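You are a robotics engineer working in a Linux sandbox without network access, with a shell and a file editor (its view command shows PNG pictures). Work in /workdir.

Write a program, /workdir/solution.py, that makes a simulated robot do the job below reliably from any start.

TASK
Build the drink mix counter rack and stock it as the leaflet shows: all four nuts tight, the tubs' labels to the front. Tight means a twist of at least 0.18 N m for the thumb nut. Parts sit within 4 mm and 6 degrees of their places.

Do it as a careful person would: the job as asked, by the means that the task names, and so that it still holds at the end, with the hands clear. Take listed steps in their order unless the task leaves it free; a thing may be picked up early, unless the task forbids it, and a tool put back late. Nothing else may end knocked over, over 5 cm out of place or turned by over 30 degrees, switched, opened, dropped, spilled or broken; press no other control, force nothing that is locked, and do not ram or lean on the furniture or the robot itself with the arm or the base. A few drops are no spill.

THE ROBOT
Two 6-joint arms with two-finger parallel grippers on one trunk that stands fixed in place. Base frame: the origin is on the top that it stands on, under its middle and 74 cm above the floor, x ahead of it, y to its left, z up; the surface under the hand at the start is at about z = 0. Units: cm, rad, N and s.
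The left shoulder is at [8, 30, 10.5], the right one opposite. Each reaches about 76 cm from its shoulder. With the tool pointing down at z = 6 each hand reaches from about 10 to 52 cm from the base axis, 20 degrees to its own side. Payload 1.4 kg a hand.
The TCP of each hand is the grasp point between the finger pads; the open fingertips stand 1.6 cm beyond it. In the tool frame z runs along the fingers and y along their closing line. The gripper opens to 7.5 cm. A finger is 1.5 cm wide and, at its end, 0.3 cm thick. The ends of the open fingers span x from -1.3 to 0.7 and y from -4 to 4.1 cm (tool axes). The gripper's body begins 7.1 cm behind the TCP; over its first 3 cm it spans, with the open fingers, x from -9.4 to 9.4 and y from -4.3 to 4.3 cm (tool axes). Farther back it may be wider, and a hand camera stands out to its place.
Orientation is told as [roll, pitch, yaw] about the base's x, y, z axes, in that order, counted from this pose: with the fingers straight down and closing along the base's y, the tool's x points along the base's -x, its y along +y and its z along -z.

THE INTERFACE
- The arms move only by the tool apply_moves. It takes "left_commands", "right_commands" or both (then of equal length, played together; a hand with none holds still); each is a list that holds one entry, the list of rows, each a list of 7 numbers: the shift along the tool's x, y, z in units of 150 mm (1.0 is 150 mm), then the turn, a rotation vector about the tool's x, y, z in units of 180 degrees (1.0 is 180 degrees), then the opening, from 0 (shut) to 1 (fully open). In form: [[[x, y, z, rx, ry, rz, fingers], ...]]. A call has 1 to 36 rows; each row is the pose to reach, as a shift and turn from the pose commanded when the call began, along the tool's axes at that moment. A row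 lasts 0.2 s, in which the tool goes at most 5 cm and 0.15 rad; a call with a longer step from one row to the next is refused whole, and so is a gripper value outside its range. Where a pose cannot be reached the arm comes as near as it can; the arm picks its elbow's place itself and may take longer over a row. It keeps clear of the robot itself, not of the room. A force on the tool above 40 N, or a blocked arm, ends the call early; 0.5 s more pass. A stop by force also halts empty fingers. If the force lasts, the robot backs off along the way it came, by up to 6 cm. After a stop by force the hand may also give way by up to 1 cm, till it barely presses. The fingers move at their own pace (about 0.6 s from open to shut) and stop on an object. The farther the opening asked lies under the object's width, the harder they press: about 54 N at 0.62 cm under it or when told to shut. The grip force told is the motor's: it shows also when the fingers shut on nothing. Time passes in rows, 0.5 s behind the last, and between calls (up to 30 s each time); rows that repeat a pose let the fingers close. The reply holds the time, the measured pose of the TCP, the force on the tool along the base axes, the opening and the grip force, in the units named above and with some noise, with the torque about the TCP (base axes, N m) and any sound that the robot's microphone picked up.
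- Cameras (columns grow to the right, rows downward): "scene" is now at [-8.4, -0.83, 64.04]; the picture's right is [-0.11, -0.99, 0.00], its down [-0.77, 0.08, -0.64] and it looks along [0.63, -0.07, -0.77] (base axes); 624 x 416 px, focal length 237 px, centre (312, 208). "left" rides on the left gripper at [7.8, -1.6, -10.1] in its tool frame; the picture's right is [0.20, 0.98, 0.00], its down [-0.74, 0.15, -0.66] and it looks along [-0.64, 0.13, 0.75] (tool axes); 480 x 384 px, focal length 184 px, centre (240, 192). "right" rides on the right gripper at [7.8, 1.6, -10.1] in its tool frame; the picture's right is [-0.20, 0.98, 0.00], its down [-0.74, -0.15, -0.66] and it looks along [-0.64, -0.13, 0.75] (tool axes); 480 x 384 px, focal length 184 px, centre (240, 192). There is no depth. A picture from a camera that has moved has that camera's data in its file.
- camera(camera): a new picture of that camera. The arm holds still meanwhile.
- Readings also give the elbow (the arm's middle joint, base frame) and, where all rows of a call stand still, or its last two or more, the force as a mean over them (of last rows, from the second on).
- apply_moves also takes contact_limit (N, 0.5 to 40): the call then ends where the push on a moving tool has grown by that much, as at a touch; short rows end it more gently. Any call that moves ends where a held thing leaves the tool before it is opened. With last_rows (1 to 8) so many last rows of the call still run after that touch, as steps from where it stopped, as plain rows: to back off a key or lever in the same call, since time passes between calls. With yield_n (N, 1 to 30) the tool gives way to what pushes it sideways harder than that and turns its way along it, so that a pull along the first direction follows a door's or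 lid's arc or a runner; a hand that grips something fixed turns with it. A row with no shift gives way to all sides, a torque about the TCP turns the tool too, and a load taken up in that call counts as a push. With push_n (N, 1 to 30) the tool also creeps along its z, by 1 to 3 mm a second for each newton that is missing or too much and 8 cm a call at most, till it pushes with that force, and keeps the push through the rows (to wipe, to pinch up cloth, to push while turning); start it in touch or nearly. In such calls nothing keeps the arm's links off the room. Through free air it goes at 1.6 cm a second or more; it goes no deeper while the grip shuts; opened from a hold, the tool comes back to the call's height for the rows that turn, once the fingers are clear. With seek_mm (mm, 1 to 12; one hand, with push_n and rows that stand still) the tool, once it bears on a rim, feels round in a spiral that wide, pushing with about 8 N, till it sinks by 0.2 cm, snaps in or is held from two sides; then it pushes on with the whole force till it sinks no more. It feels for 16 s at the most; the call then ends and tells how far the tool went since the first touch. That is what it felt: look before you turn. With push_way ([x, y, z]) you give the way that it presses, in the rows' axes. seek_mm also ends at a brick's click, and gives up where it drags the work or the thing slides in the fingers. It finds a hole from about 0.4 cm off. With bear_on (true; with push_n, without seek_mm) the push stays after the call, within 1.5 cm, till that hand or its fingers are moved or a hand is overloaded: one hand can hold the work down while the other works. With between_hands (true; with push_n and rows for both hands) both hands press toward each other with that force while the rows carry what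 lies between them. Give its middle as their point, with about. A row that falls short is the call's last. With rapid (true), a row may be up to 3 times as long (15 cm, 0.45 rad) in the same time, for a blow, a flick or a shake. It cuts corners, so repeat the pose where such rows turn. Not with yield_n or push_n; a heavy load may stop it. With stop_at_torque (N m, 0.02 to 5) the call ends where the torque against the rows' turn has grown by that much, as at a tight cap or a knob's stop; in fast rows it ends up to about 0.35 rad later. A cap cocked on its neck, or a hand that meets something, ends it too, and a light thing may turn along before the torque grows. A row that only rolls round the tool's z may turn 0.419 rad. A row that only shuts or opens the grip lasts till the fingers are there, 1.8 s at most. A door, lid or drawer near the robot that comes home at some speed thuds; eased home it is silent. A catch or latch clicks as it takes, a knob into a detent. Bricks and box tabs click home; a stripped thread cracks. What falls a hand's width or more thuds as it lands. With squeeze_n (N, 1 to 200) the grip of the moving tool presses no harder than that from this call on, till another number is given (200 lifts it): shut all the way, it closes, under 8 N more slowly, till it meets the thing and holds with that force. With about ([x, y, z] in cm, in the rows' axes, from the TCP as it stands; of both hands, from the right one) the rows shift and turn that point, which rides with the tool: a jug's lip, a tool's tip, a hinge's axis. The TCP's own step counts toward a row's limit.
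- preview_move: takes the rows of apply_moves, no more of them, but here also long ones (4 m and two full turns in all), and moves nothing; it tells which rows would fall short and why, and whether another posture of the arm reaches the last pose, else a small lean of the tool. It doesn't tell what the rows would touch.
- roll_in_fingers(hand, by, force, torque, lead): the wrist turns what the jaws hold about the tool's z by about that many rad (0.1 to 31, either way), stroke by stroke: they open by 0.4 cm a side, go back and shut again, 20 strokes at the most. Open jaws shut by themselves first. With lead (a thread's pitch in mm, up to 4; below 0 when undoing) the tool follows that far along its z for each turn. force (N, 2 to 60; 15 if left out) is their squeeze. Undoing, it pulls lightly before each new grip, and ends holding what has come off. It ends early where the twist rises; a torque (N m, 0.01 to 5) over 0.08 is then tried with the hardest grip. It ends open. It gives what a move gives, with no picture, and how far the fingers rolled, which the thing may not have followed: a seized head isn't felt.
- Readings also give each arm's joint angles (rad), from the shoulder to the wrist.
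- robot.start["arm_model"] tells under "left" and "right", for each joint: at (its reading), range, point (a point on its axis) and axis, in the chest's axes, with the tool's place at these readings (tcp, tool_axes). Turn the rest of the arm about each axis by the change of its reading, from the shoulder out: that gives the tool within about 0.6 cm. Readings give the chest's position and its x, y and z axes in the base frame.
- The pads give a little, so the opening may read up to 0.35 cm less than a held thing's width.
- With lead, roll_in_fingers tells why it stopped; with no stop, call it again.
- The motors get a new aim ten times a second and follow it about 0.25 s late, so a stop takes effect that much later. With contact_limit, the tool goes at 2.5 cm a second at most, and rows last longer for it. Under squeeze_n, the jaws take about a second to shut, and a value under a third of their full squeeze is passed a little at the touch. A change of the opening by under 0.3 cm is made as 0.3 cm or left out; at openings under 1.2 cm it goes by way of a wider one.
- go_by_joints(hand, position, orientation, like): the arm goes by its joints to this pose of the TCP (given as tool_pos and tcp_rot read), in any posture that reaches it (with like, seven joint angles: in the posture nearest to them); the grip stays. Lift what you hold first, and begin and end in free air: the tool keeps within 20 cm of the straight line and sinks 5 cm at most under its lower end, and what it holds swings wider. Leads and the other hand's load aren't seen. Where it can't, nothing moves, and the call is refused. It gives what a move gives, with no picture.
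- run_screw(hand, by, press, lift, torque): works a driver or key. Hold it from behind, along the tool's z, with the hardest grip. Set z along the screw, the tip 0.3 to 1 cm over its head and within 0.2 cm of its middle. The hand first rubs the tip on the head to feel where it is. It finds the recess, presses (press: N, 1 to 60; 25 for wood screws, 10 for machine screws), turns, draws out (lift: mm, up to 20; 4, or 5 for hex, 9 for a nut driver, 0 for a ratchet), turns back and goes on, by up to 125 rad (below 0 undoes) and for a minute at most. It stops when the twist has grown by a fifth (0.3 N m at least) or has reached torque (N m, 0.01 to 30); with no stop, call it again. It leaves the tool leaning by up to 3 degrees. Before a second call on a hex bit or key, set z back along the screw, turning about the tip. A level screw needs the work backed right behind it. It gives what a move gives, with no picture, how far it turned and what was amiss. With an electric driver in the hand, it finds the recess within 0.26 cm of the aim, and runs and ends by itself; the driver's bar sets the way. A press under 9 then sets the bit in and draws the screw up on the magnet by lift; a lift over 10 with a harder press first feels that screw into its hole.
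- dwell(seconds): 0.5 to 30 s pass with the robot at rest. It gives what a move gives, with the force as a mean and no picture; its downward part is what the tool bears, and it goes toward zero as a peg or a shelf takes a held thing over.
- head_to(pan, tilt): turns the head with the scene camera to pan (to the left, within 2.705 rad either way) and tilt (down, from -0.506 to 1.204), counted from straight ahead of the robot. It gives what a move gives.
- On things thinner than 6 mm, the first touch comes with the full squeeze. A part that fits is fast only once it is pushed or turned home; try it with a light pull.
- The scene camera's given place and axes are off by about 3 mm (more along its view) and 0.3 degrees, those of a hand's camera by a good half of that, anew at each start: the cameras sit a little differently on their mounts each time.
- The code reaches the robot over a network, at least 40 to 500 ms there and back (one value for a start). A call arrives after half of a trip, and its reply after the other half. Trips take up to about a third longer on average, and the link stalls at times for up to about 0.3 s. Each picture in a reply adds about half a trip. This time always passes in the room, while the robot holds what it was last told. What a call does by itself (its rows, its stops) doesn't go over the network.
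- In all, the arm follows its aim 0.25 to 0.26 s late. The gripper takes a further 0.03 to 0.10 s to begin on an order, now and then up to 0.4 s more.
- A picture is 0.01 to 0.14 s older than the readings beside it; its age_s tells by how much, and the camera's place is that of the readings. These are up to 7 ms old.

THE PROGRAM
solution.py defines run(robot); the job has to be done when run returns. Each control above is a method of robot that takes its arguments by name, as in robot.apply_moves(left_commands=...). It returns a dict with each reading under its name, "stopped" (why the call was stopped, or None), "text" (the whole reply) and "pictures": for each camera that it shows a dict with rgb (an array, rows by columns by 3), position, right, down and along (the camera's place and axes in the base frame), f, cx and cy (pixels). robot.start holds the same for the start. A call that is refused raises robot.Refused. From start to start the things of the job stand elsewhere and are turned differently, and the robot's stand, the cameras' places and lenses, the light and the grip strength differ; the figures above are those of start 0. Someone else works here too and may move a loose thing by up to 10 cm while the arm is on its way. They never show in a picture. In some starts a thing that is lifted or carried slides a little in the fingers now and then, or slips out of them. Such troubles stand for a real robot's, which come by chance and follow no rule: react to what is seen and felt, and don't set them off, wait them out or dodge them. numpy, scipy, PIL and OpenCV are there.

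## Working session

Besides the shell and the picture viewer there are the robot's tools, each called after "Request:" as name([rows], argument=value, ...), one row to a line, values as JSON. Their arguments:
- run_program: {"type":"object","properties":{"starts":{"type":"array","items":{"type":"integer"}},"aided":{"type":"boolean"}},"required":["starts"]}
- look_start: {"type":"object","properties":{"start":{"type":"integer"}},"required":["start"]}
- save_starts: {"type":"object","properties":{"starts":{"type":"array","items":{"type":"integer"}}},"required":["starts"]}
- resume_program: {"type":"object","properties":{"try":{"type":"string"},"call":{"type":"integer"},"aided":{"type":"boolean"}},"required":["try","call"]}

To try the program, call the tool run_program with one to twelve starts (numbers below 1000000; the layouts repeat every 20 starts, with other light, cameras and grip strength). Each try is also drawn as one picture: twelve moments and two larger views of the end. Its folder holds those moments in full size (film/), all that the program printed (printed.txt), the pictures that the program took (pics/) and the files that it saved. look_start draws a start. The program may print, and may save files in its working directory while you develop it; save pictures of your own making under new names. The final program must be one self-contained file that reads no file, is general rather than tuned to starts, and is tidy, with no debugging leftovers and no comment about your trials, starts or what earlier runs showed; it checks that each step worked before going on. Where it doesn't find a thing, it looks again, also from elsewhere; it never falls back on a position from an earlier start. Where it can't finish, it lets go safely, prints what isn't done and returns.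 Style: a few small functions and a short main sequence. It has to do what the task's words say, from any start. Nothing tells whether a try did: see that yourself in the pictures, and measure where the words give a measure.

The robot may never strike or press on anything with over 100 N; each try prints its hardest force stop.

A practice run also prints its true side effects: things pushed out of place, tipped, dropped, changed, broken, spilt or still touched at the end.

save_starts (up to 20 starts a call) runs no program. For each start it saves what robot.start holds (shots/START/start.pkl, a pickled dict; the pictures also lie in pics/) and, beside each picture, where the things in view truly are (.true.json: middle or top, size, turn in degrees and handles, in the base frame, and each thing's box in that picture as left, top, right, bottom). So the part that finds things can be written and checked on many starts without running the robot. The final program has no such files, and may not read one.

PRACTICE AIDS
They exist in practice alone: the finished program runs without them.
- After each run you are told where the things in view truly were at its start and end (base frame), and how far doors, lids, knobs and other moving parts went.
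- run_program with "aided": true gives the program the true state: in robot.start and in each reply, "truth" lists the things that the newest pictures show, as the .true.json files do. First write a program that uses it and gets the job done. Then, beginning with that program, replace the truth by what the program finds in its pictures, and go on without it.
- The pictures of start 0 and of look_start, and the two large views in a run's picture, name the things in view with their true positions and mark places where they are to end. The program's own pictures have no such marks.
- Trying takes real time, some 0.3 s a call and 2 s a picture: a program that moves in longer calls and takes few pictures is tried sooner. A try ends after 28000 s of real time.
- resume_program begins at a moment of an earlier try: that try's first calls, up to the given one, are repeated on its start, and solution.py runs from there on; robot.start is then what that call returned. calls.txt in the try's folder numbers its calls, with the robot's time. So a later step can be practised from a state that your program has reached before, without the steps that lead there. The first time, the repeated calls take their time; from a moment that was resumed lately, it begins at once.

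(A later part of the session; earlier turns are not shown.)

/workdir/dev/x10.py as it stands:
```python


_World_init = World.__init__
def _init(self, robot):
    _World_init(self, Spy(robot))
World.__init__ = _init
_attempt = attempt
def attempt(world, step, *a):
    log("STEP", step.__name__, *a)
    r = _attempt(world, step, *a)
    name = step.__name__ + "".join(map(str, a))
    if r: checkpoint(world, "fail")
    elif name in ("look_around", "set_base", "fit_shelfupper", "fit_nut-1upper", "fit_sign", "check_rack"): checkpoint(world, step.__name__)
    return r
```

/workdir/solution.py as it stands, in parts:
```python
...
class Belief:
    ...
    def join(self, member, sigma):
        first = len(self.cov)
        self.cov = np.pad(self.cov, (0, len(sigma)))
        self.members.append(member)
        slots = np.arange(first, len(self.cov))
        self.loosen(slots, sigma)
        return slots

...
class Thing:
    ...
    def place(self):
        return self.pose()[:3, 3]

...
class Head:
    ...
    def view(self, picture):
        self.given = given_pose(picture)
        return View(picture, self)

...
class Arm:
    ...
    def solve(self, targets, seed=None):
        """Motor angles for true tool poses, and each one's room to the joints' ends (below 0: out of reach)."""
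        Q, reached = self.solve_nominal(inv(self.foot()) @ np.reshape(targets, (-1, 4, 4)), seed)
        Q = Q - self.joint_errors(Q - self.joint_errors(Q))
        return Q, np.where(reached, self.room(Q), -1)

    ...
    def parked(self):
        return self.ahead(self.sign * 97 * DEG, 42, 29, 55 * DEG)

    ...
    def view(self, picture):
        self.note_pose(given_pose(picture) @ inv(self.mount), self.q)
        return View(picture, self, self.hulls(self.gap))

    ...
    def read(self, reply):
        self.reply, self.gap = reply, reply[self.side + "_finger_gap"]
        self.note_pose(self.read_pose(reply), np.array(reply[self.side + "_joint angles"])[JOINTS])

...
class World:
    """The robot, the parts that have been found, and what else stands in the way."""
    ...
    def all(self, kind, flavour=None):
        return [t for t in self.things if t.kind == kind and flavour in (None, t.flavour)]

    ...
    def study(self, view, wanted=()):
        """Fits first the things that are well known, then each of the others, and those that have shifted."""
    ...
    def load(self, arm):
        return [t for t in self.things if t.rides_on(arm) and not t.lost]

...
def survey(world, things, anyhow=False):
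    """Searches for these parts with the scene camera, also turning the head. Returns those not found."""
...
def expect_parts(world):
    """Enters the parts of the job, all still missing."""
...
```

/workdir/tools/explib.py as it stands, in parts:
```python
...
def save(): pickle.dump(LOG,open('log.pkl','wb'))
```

```bash
cd /workdir && sed -n 1,110p src/g_steps.py
```

```text
# ---------------------------------------------------------------- the steps

def swing_aside(world):
    """Takes the arms out of the head's view, high over whatever stands on the table."""
    for arm in world.arms:
        if not arm.is_parked():
            arm.slide(arm.ahead(arm.bearing(arm.pose()[:3, 3]), 24, 22, 32 * DEG), 3)
            arm.travel(arm.solve([arm.ahead(arm.sign * 80 * DEG, 24, 24, 36 * DEG), arm.parked()])[0], 3.8)


def look_around(world):
    """Finds the parts, and calibrates both arms by them."""
    for arm in world.arms:
        world.park(arm)
    missing, base = survey(world, [t for t in world.things if t.missing]), world.the("base")
    if base.lost or world.the("holder").lost:
        raise Trouble("the base or the frames are not to be found")
    colours = Colours(world, world.view(world.head))
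    if colours.front_shows(base) < 0:
        base.put(None, base.pose() @ turn(z=np.pi), ON_TABLE)
    find_bounds(world, colours)
    for arm in world.arms:
        calibrate(world, arm)
    if missing and sweep(world, missing):
        raise Trouble("not all parts are to be found")
    for thing in sorted(world.things, key=lambda t: t.place()[1])[::-1]:
        if not thing.parent and not thing.confirmed:
            look_at(world, thing)
    world.surveyed = True


def stud_top(side, level):
    """In the base's frame."""
    y, z = STEPS[level]
    return np.array([side * SPAN, CHANNEL_Y + y, PLATE + z + STUD])


BASE_LEVERS = np.array([1, 1, 14])


def base_gaps(world, ways, without):
    """How near the base comes to anything at these (x, y, yaw)."""
    points = SHAPES["base"].middles[SHAPES["base"].middles[:, 2] < 1.2][::2]
    balls = np.array([carry(planar(*way), points) for way in ways])
    return world.gaps(np.pad(balls, ((0, 0), (0, 0), (0, 1))), without)


def turning_room(world, sites, side, level):
    """For each site of the rack, through how many degrees a hand could turn the nut on that stud."""
    yaws = np.arange(-170, -5, 10) if level == "lower" else np.arange(-155, -20, 10)
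    tools = np.array([touching(stud_top(side, level), 0, yaw, 0) for yaw in yaws])
    counts = []
    for arm in world.arms:
        Q, room = arm.solve(sites[:, None] @ tools)
        good = room > 0.04
        if good.any():
            good[good] = world.clearance(arm, Q[good], 3.4, world.things, bare=True, cap=1.0) > 0.35
        counts.append(good.reshape(len(sites), -1).sum(1))
    return 10 * np.max(counts, axis=0)


RACK_FILLING = Shape([[(-12.5, 12.5), (y - 2.8, y + 2.8), (PLATE, PLATE + z + 2)] for y, z in STEPS.values()]
                     + [[(-12.5, 12.5), (SLOT_Y, SLOT_Y + 0.5), (SLOT_BOTTOM, SLOT_BOTTOM + SIGN_HEIGHT)]], spacing=20)


@contextlib.contextmanager
def as_if_built(world, site):
    """Lets the planning take it that the built rack has this pose."""
    parts = world.all("base") + world.all("frame")
    before = [(part.parent, part.mean) for part in parts]
    for part, local in zip(parts, [np.eye(4), *map(channel, (-1, 1))]):
        part.parent, part.mean = None, site @ local
    world.fixtures["rack"] = RACK_FILLING, site
    try:
        yield
    finally:
        del world.fixtures["rack"]
        for part, known in zip(parts, before):
            part.parent, part.mean = known


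def choose_site(world):
    """Where the rack faces the robot, stands free, and has each stud, channel and slot within a hand's reach."""
    def leaves_sign_handy(k):
        with as_if_built(world, poses[k]):
            goals = [(poses[k] @ planar(0, SLOT_Y, angle, POST_TOP + 1.5), 0) for angle in (0, np.pi)]
            return best_plan(world, world.the("sign"), goals).cost < 3

    sites = grid(np.arange(15, 27, 1.0), np.arange(-9, 10, 1.5), np.array([-100, -90, -80]) * DEG)
    fixed = base_gaps(world, sites, [t for t in world.things if t.kind in ("base", "nut", "shelf")])
    sites, fixed = sites[fixed > 1], fixed[fixed > 1]
    if not len(sites):
        raise Trouble("there is no room to build the rack")
    poses = planar_each(*sites.T)
    turning = np.min([turning_room(world, shift(x=worse) @ poses, side, level)
                      for side in (-1, 1) for level, worse in zip(STEPS, (-0.8, 0.3))], axis=0)
    holds = [touching((side * SPAN, 0, 13), 1.4, 90, pitch) for side in (-1, 1) for pitch in (30, 40)]
    reach = world.left.solve(poses[:, None] @ holds)[1].reshape(-1, 2, 2).max(2).min(1) / DEG
    spared = sum(base_gaps(world, sites, [t for t in world.things if t is not shelf]) > 3
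                 for shelf in world.all("shelf"))
    merit = (np.minimum(turning / 8, 7.5) - 10 * (turning < 40) + np.minimum(reach, 6) - 10 * (reach < 1.5)
             + np.minimum(fixed, 3) + 2.5 * spared - 0.1 * abs(sites[:, 0] - 21) - 6 * abs(sites[:, 2] + np.pi / 2))
    best = np.argsort(-merit)[:(merit > merit.max() - 8).sum()]
    k = next(filter(leaves_sign_handy, best), best[0])
    log("   plan site", sites[k] / [1, 1, DEG], turning[k], reach[k].round(), fixed[k].round(1), list(best).index(k), leaves_sign_handy(k))
    return sites[k]
```

```bash
cd /workdir && ls runs/053_start5017/pics | grep scene.png | head; python3 - <<'E'
from PIL import Image
ims=[Image.open(f).convert('RGB') for f in ('runs/053_start5012/pics/008_scene.png','runs/053_start5017/pics/008_scene.png')]
o=Image.new('RGB',(1248,1040))
for k,i in enumerate(ims): o.paste(i.crop((0,0,624,260)).resize((1248,520),Image.BICUBIC),(0,520*k))
o.save('view/m.png')
E
```

```text
000_scene.png
008_scene.png
011_scene.png
013_scene.png
014_scene.png
1200_scene.png
```

View /workdir/view/m.png

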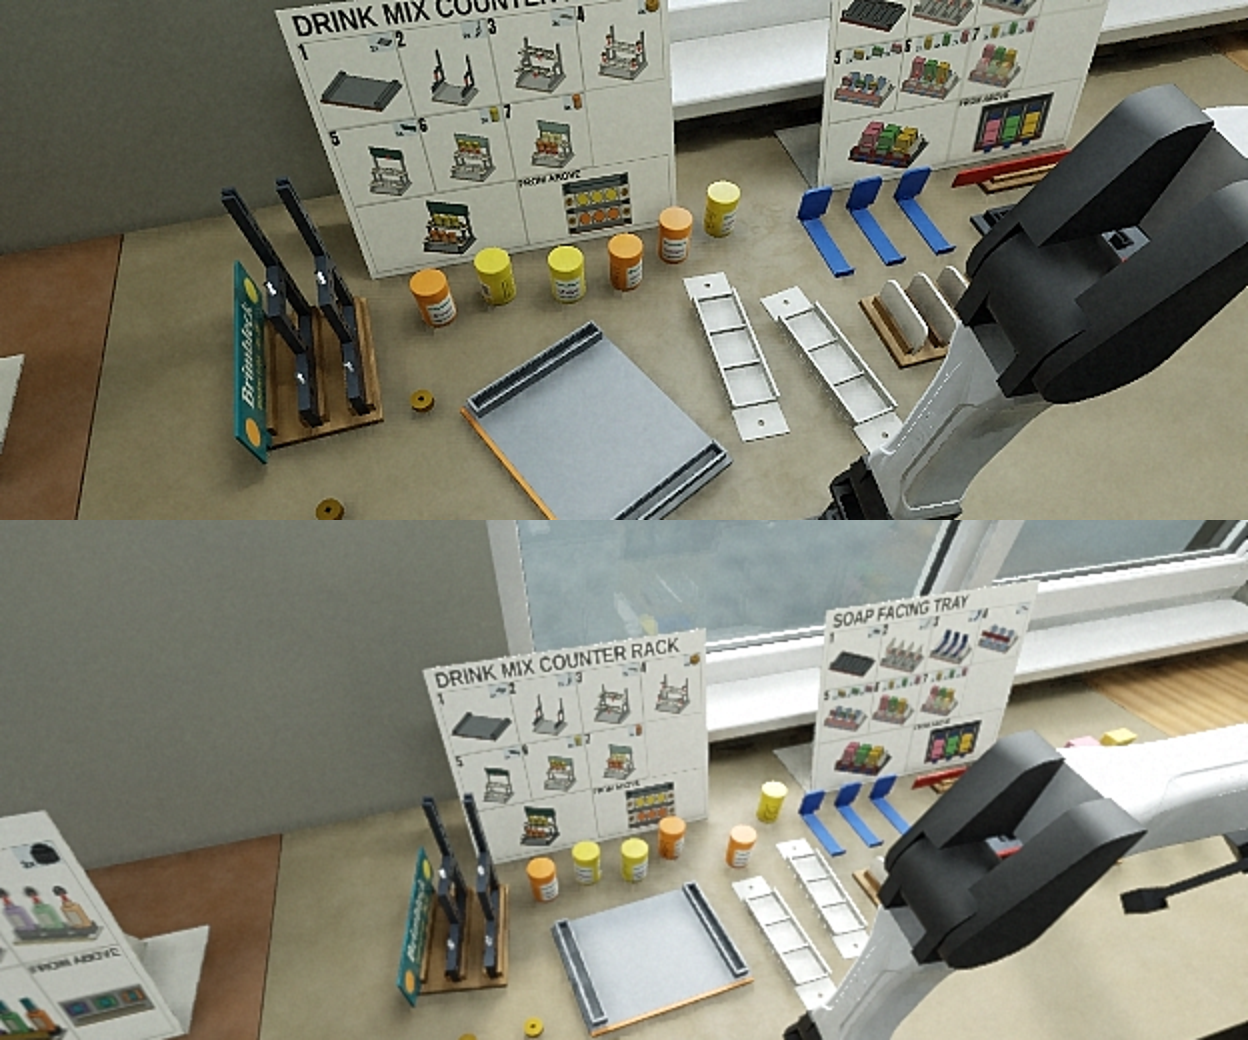

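```bash
cd /workdir && tools/build.sh dev/dev.py dev/x10.py && tools/final.sh >/dev/null; ls tools; ls shots | wc -l; ls shots | tr '\n' ' '; head -12 runs/053_start5012/calls.txt | cut -c1-200; grep -n "def __init__" -A28 src/c_arm.py | head -60; grep -n "flavour" src/*.py | cut -c1-170
```

```text
b1.py
b2.py
b3.py
b4.py
b5.py
b6.py
b7.py
bench.sh
build.sh
dry.py
dryall.sh
drybase.py
e1.py
e2.py
e3.py
e4.py
ed.py
explib.py
final.sh
kin.py
layouts.py
ld.py
lg.sh
models0.py
mont.py
ortho.py
refit.py
showlog.py
sol.py
t1.py
t10.py
t11.py
t12.py
t13.py
t14.py
t15.py
t16.py
t17.py
t18.py
t19.py
t2.py
t20.py
t21.py
t22.py
t23.py
t24.py
t25.py
t26.py
t3.py
t30.py
t31.py
t32.py
t33.py
t34.py
t35.py
t36.py
t4.py
t40.py
t41.py
t5.py
t50.py
t51.py
t52.py
t53.py
t54.py
t55.py
t6.py
t60.py
t61.py
t62.py
t63.py
t64.py
t65.py
t66.py
t7.py
t70.py
t71.py
t72.py
t73.py
t74.py
t75.py
t76.py
t77.py
t78.py
t79.py
t8.py
t80.py
t81.py
t82.py
t83.py
t84.py
t85.py
t86.py
t9.py
tr.sh
tuberr.py
tuberr2.py
tubrel.py
tubs.py
vis0.py
vis1.py
zoom.py
20
0 1 10 11 12 13 14 15 16 17 18 19 2 3 4 5 6 7 8 9 1 2.8 s apply_moves
2 8.3 s apply_moves
3 11.1 s apply_moves
4 16.6 s apply_moves
5 17.7 s head_to
6 17.8 s camera
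7 24.4 s head_to
8 24.5 s camera
9 26.9 s head_to
10 27.0 s camera
11 27.7 s camera
12 34.1 s apply_moves
47:    def __init__(self, robot, belief, side):
48-        self.robot, self.belief, self.side, self.sign = robot, belief, side, 1 if side == "left" else -1
49-        start = robot.start
50-        model, chest = start["arm_model"][side], pose(np.array(start["chest axes"]).T, start["chest position"])
51-        self.home, self.limits = np.array(model["at"])[JOINTS], np.array(model["range"])[JOINTS]
52-        self.pivots = carry(chest, model["point"])[JOINTS]
53-        self.axes = np.array(model["axis"])[JOINTS] @ chest[:3, :3].T
54-        self.axes /= norm(self.axes, axis=1)[:, None]
55-        self.screws = np.zeros((6, 4, 4))
56-        for screw, axis, pivot in zip(self.screws, self.axes, self.pivots):
57-            screw[:3, :3], screw[:3, 3] = cross_matrix(axis), np.cross(pivot, axis)
58-        self.tool = chest @ pose(Rotation.from_matrix(np.array(model["tool_axes"]).T).as_matrix(), model["tcp"])
59-        self.lens = Lens(start["pictures"][side])
60-        self.mount = inv(self.read_pose(start)) @ given_pose(start["pictures"][side])
61-        self.mean = np.zeros(42)
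62-        self.slots = belief.join(self, np.r_[
63-            spread((1.2, 0.8, 0.5), (0.6, 0.8, 0.3)), spread(0.18, 0.2), np.array([1, 1, 1.2, 2.5, 2, 4]) * DEG,
64-            np.array([0, 0.1, 0.15, 0.8, 1, 0]) * DEG, np.array([0, 0, 0, 0.15, 0.15, 0]) * DEG,
65-            np.array([0.1, 0.02, 0.02, 0.03, 0.04, 0.06]) * DEG, self.REMAINDER])
66-        self.q, self.lead, self.drift, self.friction = self.home, np.zeros(6), np.zeros(6), FRICTION
67-        self.opening, self.shunned = FULL_GAP, []
68-        self.read(start)
69-
70-    # kinematics
71-
72-    def links(self, Q):
73-        """For each row of joint angles, how each link has moved from home."""
74-        angle = (np.atleast_2d(Q) - self.home)[..., None, None]
75-        moves = np.eye(4) + np.sin(angle) * self.screws + (1 - np.cos(angle)) * (self.screws @ self.screws)
src/b_belief.py:46:    def __init__(self, belief, kind, local, play, parent=None, flavour=None):
src/b_belief.py:47:        self.belief, self.kind, self.flavour, self.parent = belief, kind, flavour, parent
src/b_belief.py:54:        return f"{self.flavour} {self.kind}" if self.flavour else self.kind
src/d_world.py:29:    def add(self, kind, local, sigma=ON_TABLE, parent=None, flavour=None):
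src/d_world.py:30:        self.things.append(Thing(self.belief, kind, local, sigma, parent, flavour))
src/d_world.py:33:    def all(self, kind, flavour=None):
src/d_world.py:34:        return [t for t in self.things if t.kind == kind and flavour in (None, t.flavour)]
src/d_world.py:43:    def loose(self, kind, flavour=None):
src/d_world.py:44:        return [t for t in self.all(kind, flavour) if not t.placed]
src/e_find.py:33:    **{flavour: [(flavour, grid((-1.3, 0, 1.3), [-1.9], (4.8, 5.3, 5.8)), 0.7), (flavour, ring(1.3, TUB_HEIGHT), 0.3),
src/e_find.py:34:                 (flavour, grid((-3.2, 3.2), (-1, 1), (4, 6)), -0.5)] for flavour in ("lemon", "orange")},
src/e_find.py:110:        for name, points, weight in PATCHES[thing.flavour or thing.kind]:
src/e_find.py:211:    for kind, flavours in LOOSE.items():
src/e_find.py:212:        for flavour in flavours:
src/e_find.py:213:            world.add(kind, np.eye(4), flavour=flavour)
src/j_tubs.py:43:    """Sets a tub of the right flavour into that pocket, with its label to the front."""
```

```bash
cd /workdir && cat > tools/tubsurvey.py <<'E'
import sys,pickle,glob,json,os
from PIL import Image
exec(open(os.environ.get('SOL','/workdir/solution.py')).read())
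def pic(path):
    j=json.load(open(path[:-4]+'.json')); j['rgb']=np.array(Image.open(path).convert('RGB')); return j
class R:
    Refused=Exception
    def __init__(s,d,lay):
        s.start=pickle.load(open(f'/workdir/shots/{lay}/start.pkl','rb')); s.files=sorted(glob.glob(d+'/pics/0[01]?_scene.png'))[1:4]; s.k=0
    def head_to(s,**k): pass
    def camera(s,camera):
        f=s.files[min(s.k,len(s.files)-1)]; s.k+=1
        return {'pictures':{'scene':pic(f)}}
for d in sys.argv[1:]:
    lay=int(d.split('start')[1])%20
    r=R(d,lay)
    if not r.files: continue
    w=World(r); expect_parts(w)
    for a in w.arms: a.q=a.solve(a.parked())[0][0]
    m=survey(w,[t for t in w.things if t.missing]); w.study(w.view(w.head))
    tubs=sorted([t for t in w.all('tub') if not t.lost],key=lambda t:-t.place()[1])
    if 'flavour' in globals(): print(d[5:], 'miss',[t.kind for t in m], ' '.join(f"{flavour(w,t)[0]}({t.place()[0]:.0f},{t.place()[1]:.0f}){hue(t):.2f}" for t in tubs),flush=True)
    else: print(d[5:], 'miss',[str(t) for t in m], ' '.join(f"{t.flavour[0]}({t.place()[0]:.0f},{t.place()[1]:.0f})" for t in tubs),flush=True)
E
cp solution.py /tmp/sol_053.py; export OMP_NUM_THREADS=1; time (ls -d runs/053_* | xargs -P2 -n6 python3 tools/tubsurvey.py)
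```

```text
053_start5018 miss [] o(44,6) l(49,-4) l(52,-12) o(48,-19) o(51,-31) l(62,-36)
053_start5012 miss ['orange tub'] o(49,6) l(50,-2) l(48,-11) o(48,-19) l(51,-26)
053_start5019 miss [] o(49,4) l(49,-4) l(46,-11) o(45,-19) o(49,-30) l(58,-40)
053_start5013 miss [] o(47,15) l(50,7) l(49,-4) o(51,-13) o(42,-15) l(50,-23)
053_start5020 miss [] o(46,-5) l(49,-13) l(50,-21) o(49,-29) o(50,-37) l(49,-49)
053_start5021 miss [] o(48,3) l(49,-5) l(49,-13) o(49,-21) o(50,-28) l(58,-33)
053_start5014 miss [] o(51,-6) l(49,-15) l(49,-23) o(47,-29) o(51,-37) l(58,-44)
053_start5022 miss [] o(40,-5) l(48,-9) l(49,-19) o(47,-30) o(53,-39) l(54,-48)
053_start5015 miss [] o(41,1) l(46,-9) l(45,-17) o(44,-25) o(45,-33) l(45,-44)
053_start5023 miss [] o(47,-6) l(47,-14) l(50,-21) o(49,-29) o(45,-37) l(55,-44)
053_start5016 miss [] o(50,4) l(51,-4) l(47,-12) o(49,-19) o(49,-28) l(54,-38)
053_start5017 miss ['lemon tub'] o(47,-6) l(48,-14) o(46,-22) o(50,-29) l(53,-50)
real	0m33.686s
user	0m55.975s
sys	0m4.508s
```

```bash
cd /workdir && ls runs/053_start5021/film | tr '\n' ' '; ls runs/053_start5021/pics/*.png | sed 's/.*\///' | sort -n | tail -42 | tr '\n' ' '; tail -5 runs/053_start5021/calls.txt; grep -n "flavour" dev/dev.py dev/x10.py dev/x11.py tools/dry.py | cut -c1-200
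```

```text
00_0s.png 01_50s.png 02_133s.png 03_213s.png 04_338s.png 05_657s.png 06_811s.png 07_1123s.png 08_1385s.png 09_1705s.png 10_2332s.png 11_2491s.png 1062_left.png 1063_right.png 1066_left.png 1067_right.png 1074_right.png 1076_right.png 1082_right.png 1085_right.png 1090_right.png 1093_right.png 1095_right.png 1099_right.png 1102_right.png 1106_left.png 1107_right.png 1112_left.png 1113_right.png 1116_left.png 1117_right.png 1120_left.png 1121_right.png 1126_right.png 1129_right.png 1131_right.png 1140_right.png 1144_right.png 1146_right.png 1148_right.png 1150_right.png 1152_right.png 1154_right.png 1156_right.png 1158_right.png 1160_right.png 1162_right.png 1164_right.png 1166_right.png 1168_right.png 1171_right.png 1173_right.png 1175_right.png 1177_right.png 1104 2474.6 s camera
1105 2480.3 s apply_moves
1106 2480.9 s camera
1107 2486.0 s apply_moves
1108 2490.8 s apply_moves
dev/dev.py:90:                     things=[(t.kind, t.flavour, t.pose(), t.placed) for t in self.things]), open(f"r{STATE['pics']:03d}.pkl", "wb")) if STATE.get("rec") else 0
tools/dry.py:23:    t=next((t for t in parts if t.kind==k and t.flavour==fl and t.missing),None)
```

View /workdir/runs/053_start5021/film.png

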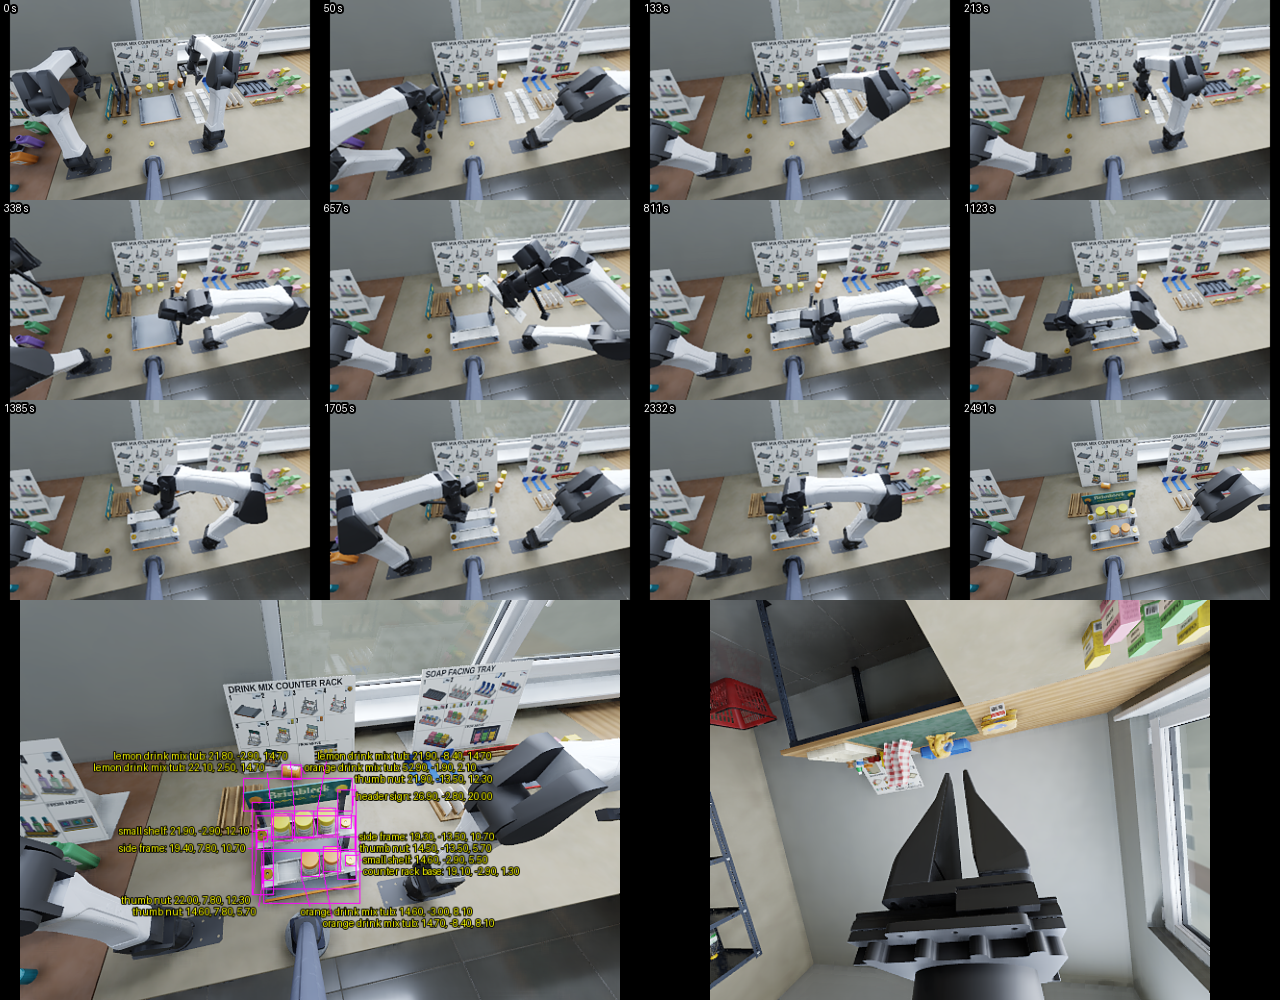

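```bash
cd /workdir && python3 tools/mont.py view/m.png 3 0.9 runs/053_start5021/pics/{1126,1129,1131,1140,1146,1177}_right.png; sed -n 15,45p tools/dry.py | cut -c1-220; grep -n "GRIPS" src/*.py | cut -c1-160; grep -n "TUB_HEIGHT" src/a_shapes.py | head -2
```

```text
    if s.startswith(('TROUBLE','drag','move_on_table')) or 'plan' in s: EV.append(s)
World.__init__=_World_init; w=World(R); w.view=lambda a:None; w.study=lambda *a:{}
SEED=int(os.environ.get('SEED',0)); rng=np.random.default_rng(N+100+1000*SEED); RANDOM=np.random.default_rng(SEED)
for a in w.arms:
    a.mean[:3]=np.array([1.4,.35*a.sign,-.3])+rng.normal(size=3)*.3; a.mean[3:6]=rng.normal(size=3)*.5*DEG
    a.mean[12:18]=np.array([0,0,0,2,0,0])*DEG+rng.normal(size=6)*np.array([.6,.6,.6,1.5,1.5,4])*DEG
expect_parts(w); parts=[t for t in w.things if t.missing]; w.surveyed=True
for k,fl,T,e in truth_list(truth):
    t=next((t for t in parts if t.kind==k and t.flavour==fl and t.missing),None)
    if t: t.mean=planar(*T[:2,3],yaw_of(T)); t.missing=False; t.confirmed=True
h=w.all('holder')[0]
sg=[T for k,fl,T,e in truth_list(truth) if k=='sign'][0]
fr=min([T for k,fl,T,e in truth_list(truth) if k=='frame'],key=lambda T:norm(T[:3,3]-sg[:3,3]))
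h.mean=planar(*fr[:2,3],yaw_of(fr)); h.missing=False
if carry(inv(h.mean),sg[:3,3])[0]>0: print('holder flipped?')
if any(t.missing for t in parts): print('missing',[str(t) for t in parts if t.missing])
for t in parts:
    if t.missing: t.missing=False; t.mean=planar(22+rng.random()*8,30+rng.random()*6,0)
find_bounds(w,Colours(w,w.head.view(start['pictures']['scene'])))
def move(aims,**o):
    for a,rows in aims.items(): a.q=np.array(rows[-1])-0; a.lead=np.zeros(6); ROWS[0]+=len(rows)+3
def follow(self,path,free=True,**o):
    self.q=np.array(path[-1]); ROWS[0]+=len(path)+3
Arm.follow=follow
def is_let(self,T,gap):
    Q=self.solve([T@shift(z=.6)])[0]; g=self.own_gaps(Q,self.balls(Q,gap))[0]
    if g<1.5: log('   asked',round(g,2))
    return g>0.5
Arm.is_let=is_let
def grip(self,gap,force=200):
    self.opening=min(gap,FULL_GAP); self.gap=self.opening; ROWS[0]+=5
src/f_handle.py:183:GRIPS = {"base": Grip(2.14, 2.14, 3.9), "frame": Grip(1.2, 1.8, 2.8), "shelf": Grip(5.6, 5.6, 7.1),
src/f_handle.py:230:    widths = np.linspace(GRIPS[thing.kind].least, opening, 6)
src/f_handle.py:253:    poses, holds, grip = np.array(poses), np.array(holds), GRIPS[thing.kind]
src/f_handle.py:297:                if held or totals[goal, k] == np.inf or arm.is_let(thing.pose() @ grasp, GRIPS[thing.kind].opening):
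src/f_handle.py:360:    return GRIPS[thing.kind].least - 0.45 < arm.gap < GRIPS[thing.kind].most + 0.3
src/f_handle.py:368:    arm.grip(GRIPS[thing.kind].opening)
src/f_handle.py:387:    arm.grip(0, GRIPS[thing.kind].squeeze)
src/f_handle.py:407:    arm.grip(min(GRIPS[thing.kind].most, arm.gap + 0.35) + RELEASE)
src/g_steps.py:159:    gap, (holds, costs) = GRIPS["base"].most + RELEASE, unzip(grasps("base"))
src/g_steps.py:215:        arm.grip(GRIPS["base"].most + RELEASE)
src/i_nuts.py:6:LOOSE_GAP, THREAD, TWIST = GRIPS["nut"].most + 0.8, 0.1, 0.36
src/i_nuts.py:67:    if abs(gap - GRIPS["nut"].most) > 0.4 or miss > 0.9:
211:NUT_HEIGHT, TUB_HEIGHT = 1.5, 6.2
232:    "tub": Shape(rounds=[(0, 0, 2.04, 0, 4.9), (0, 0, 2.14, 4.9, TUB_HEIGHT)], seam=4.9),
```

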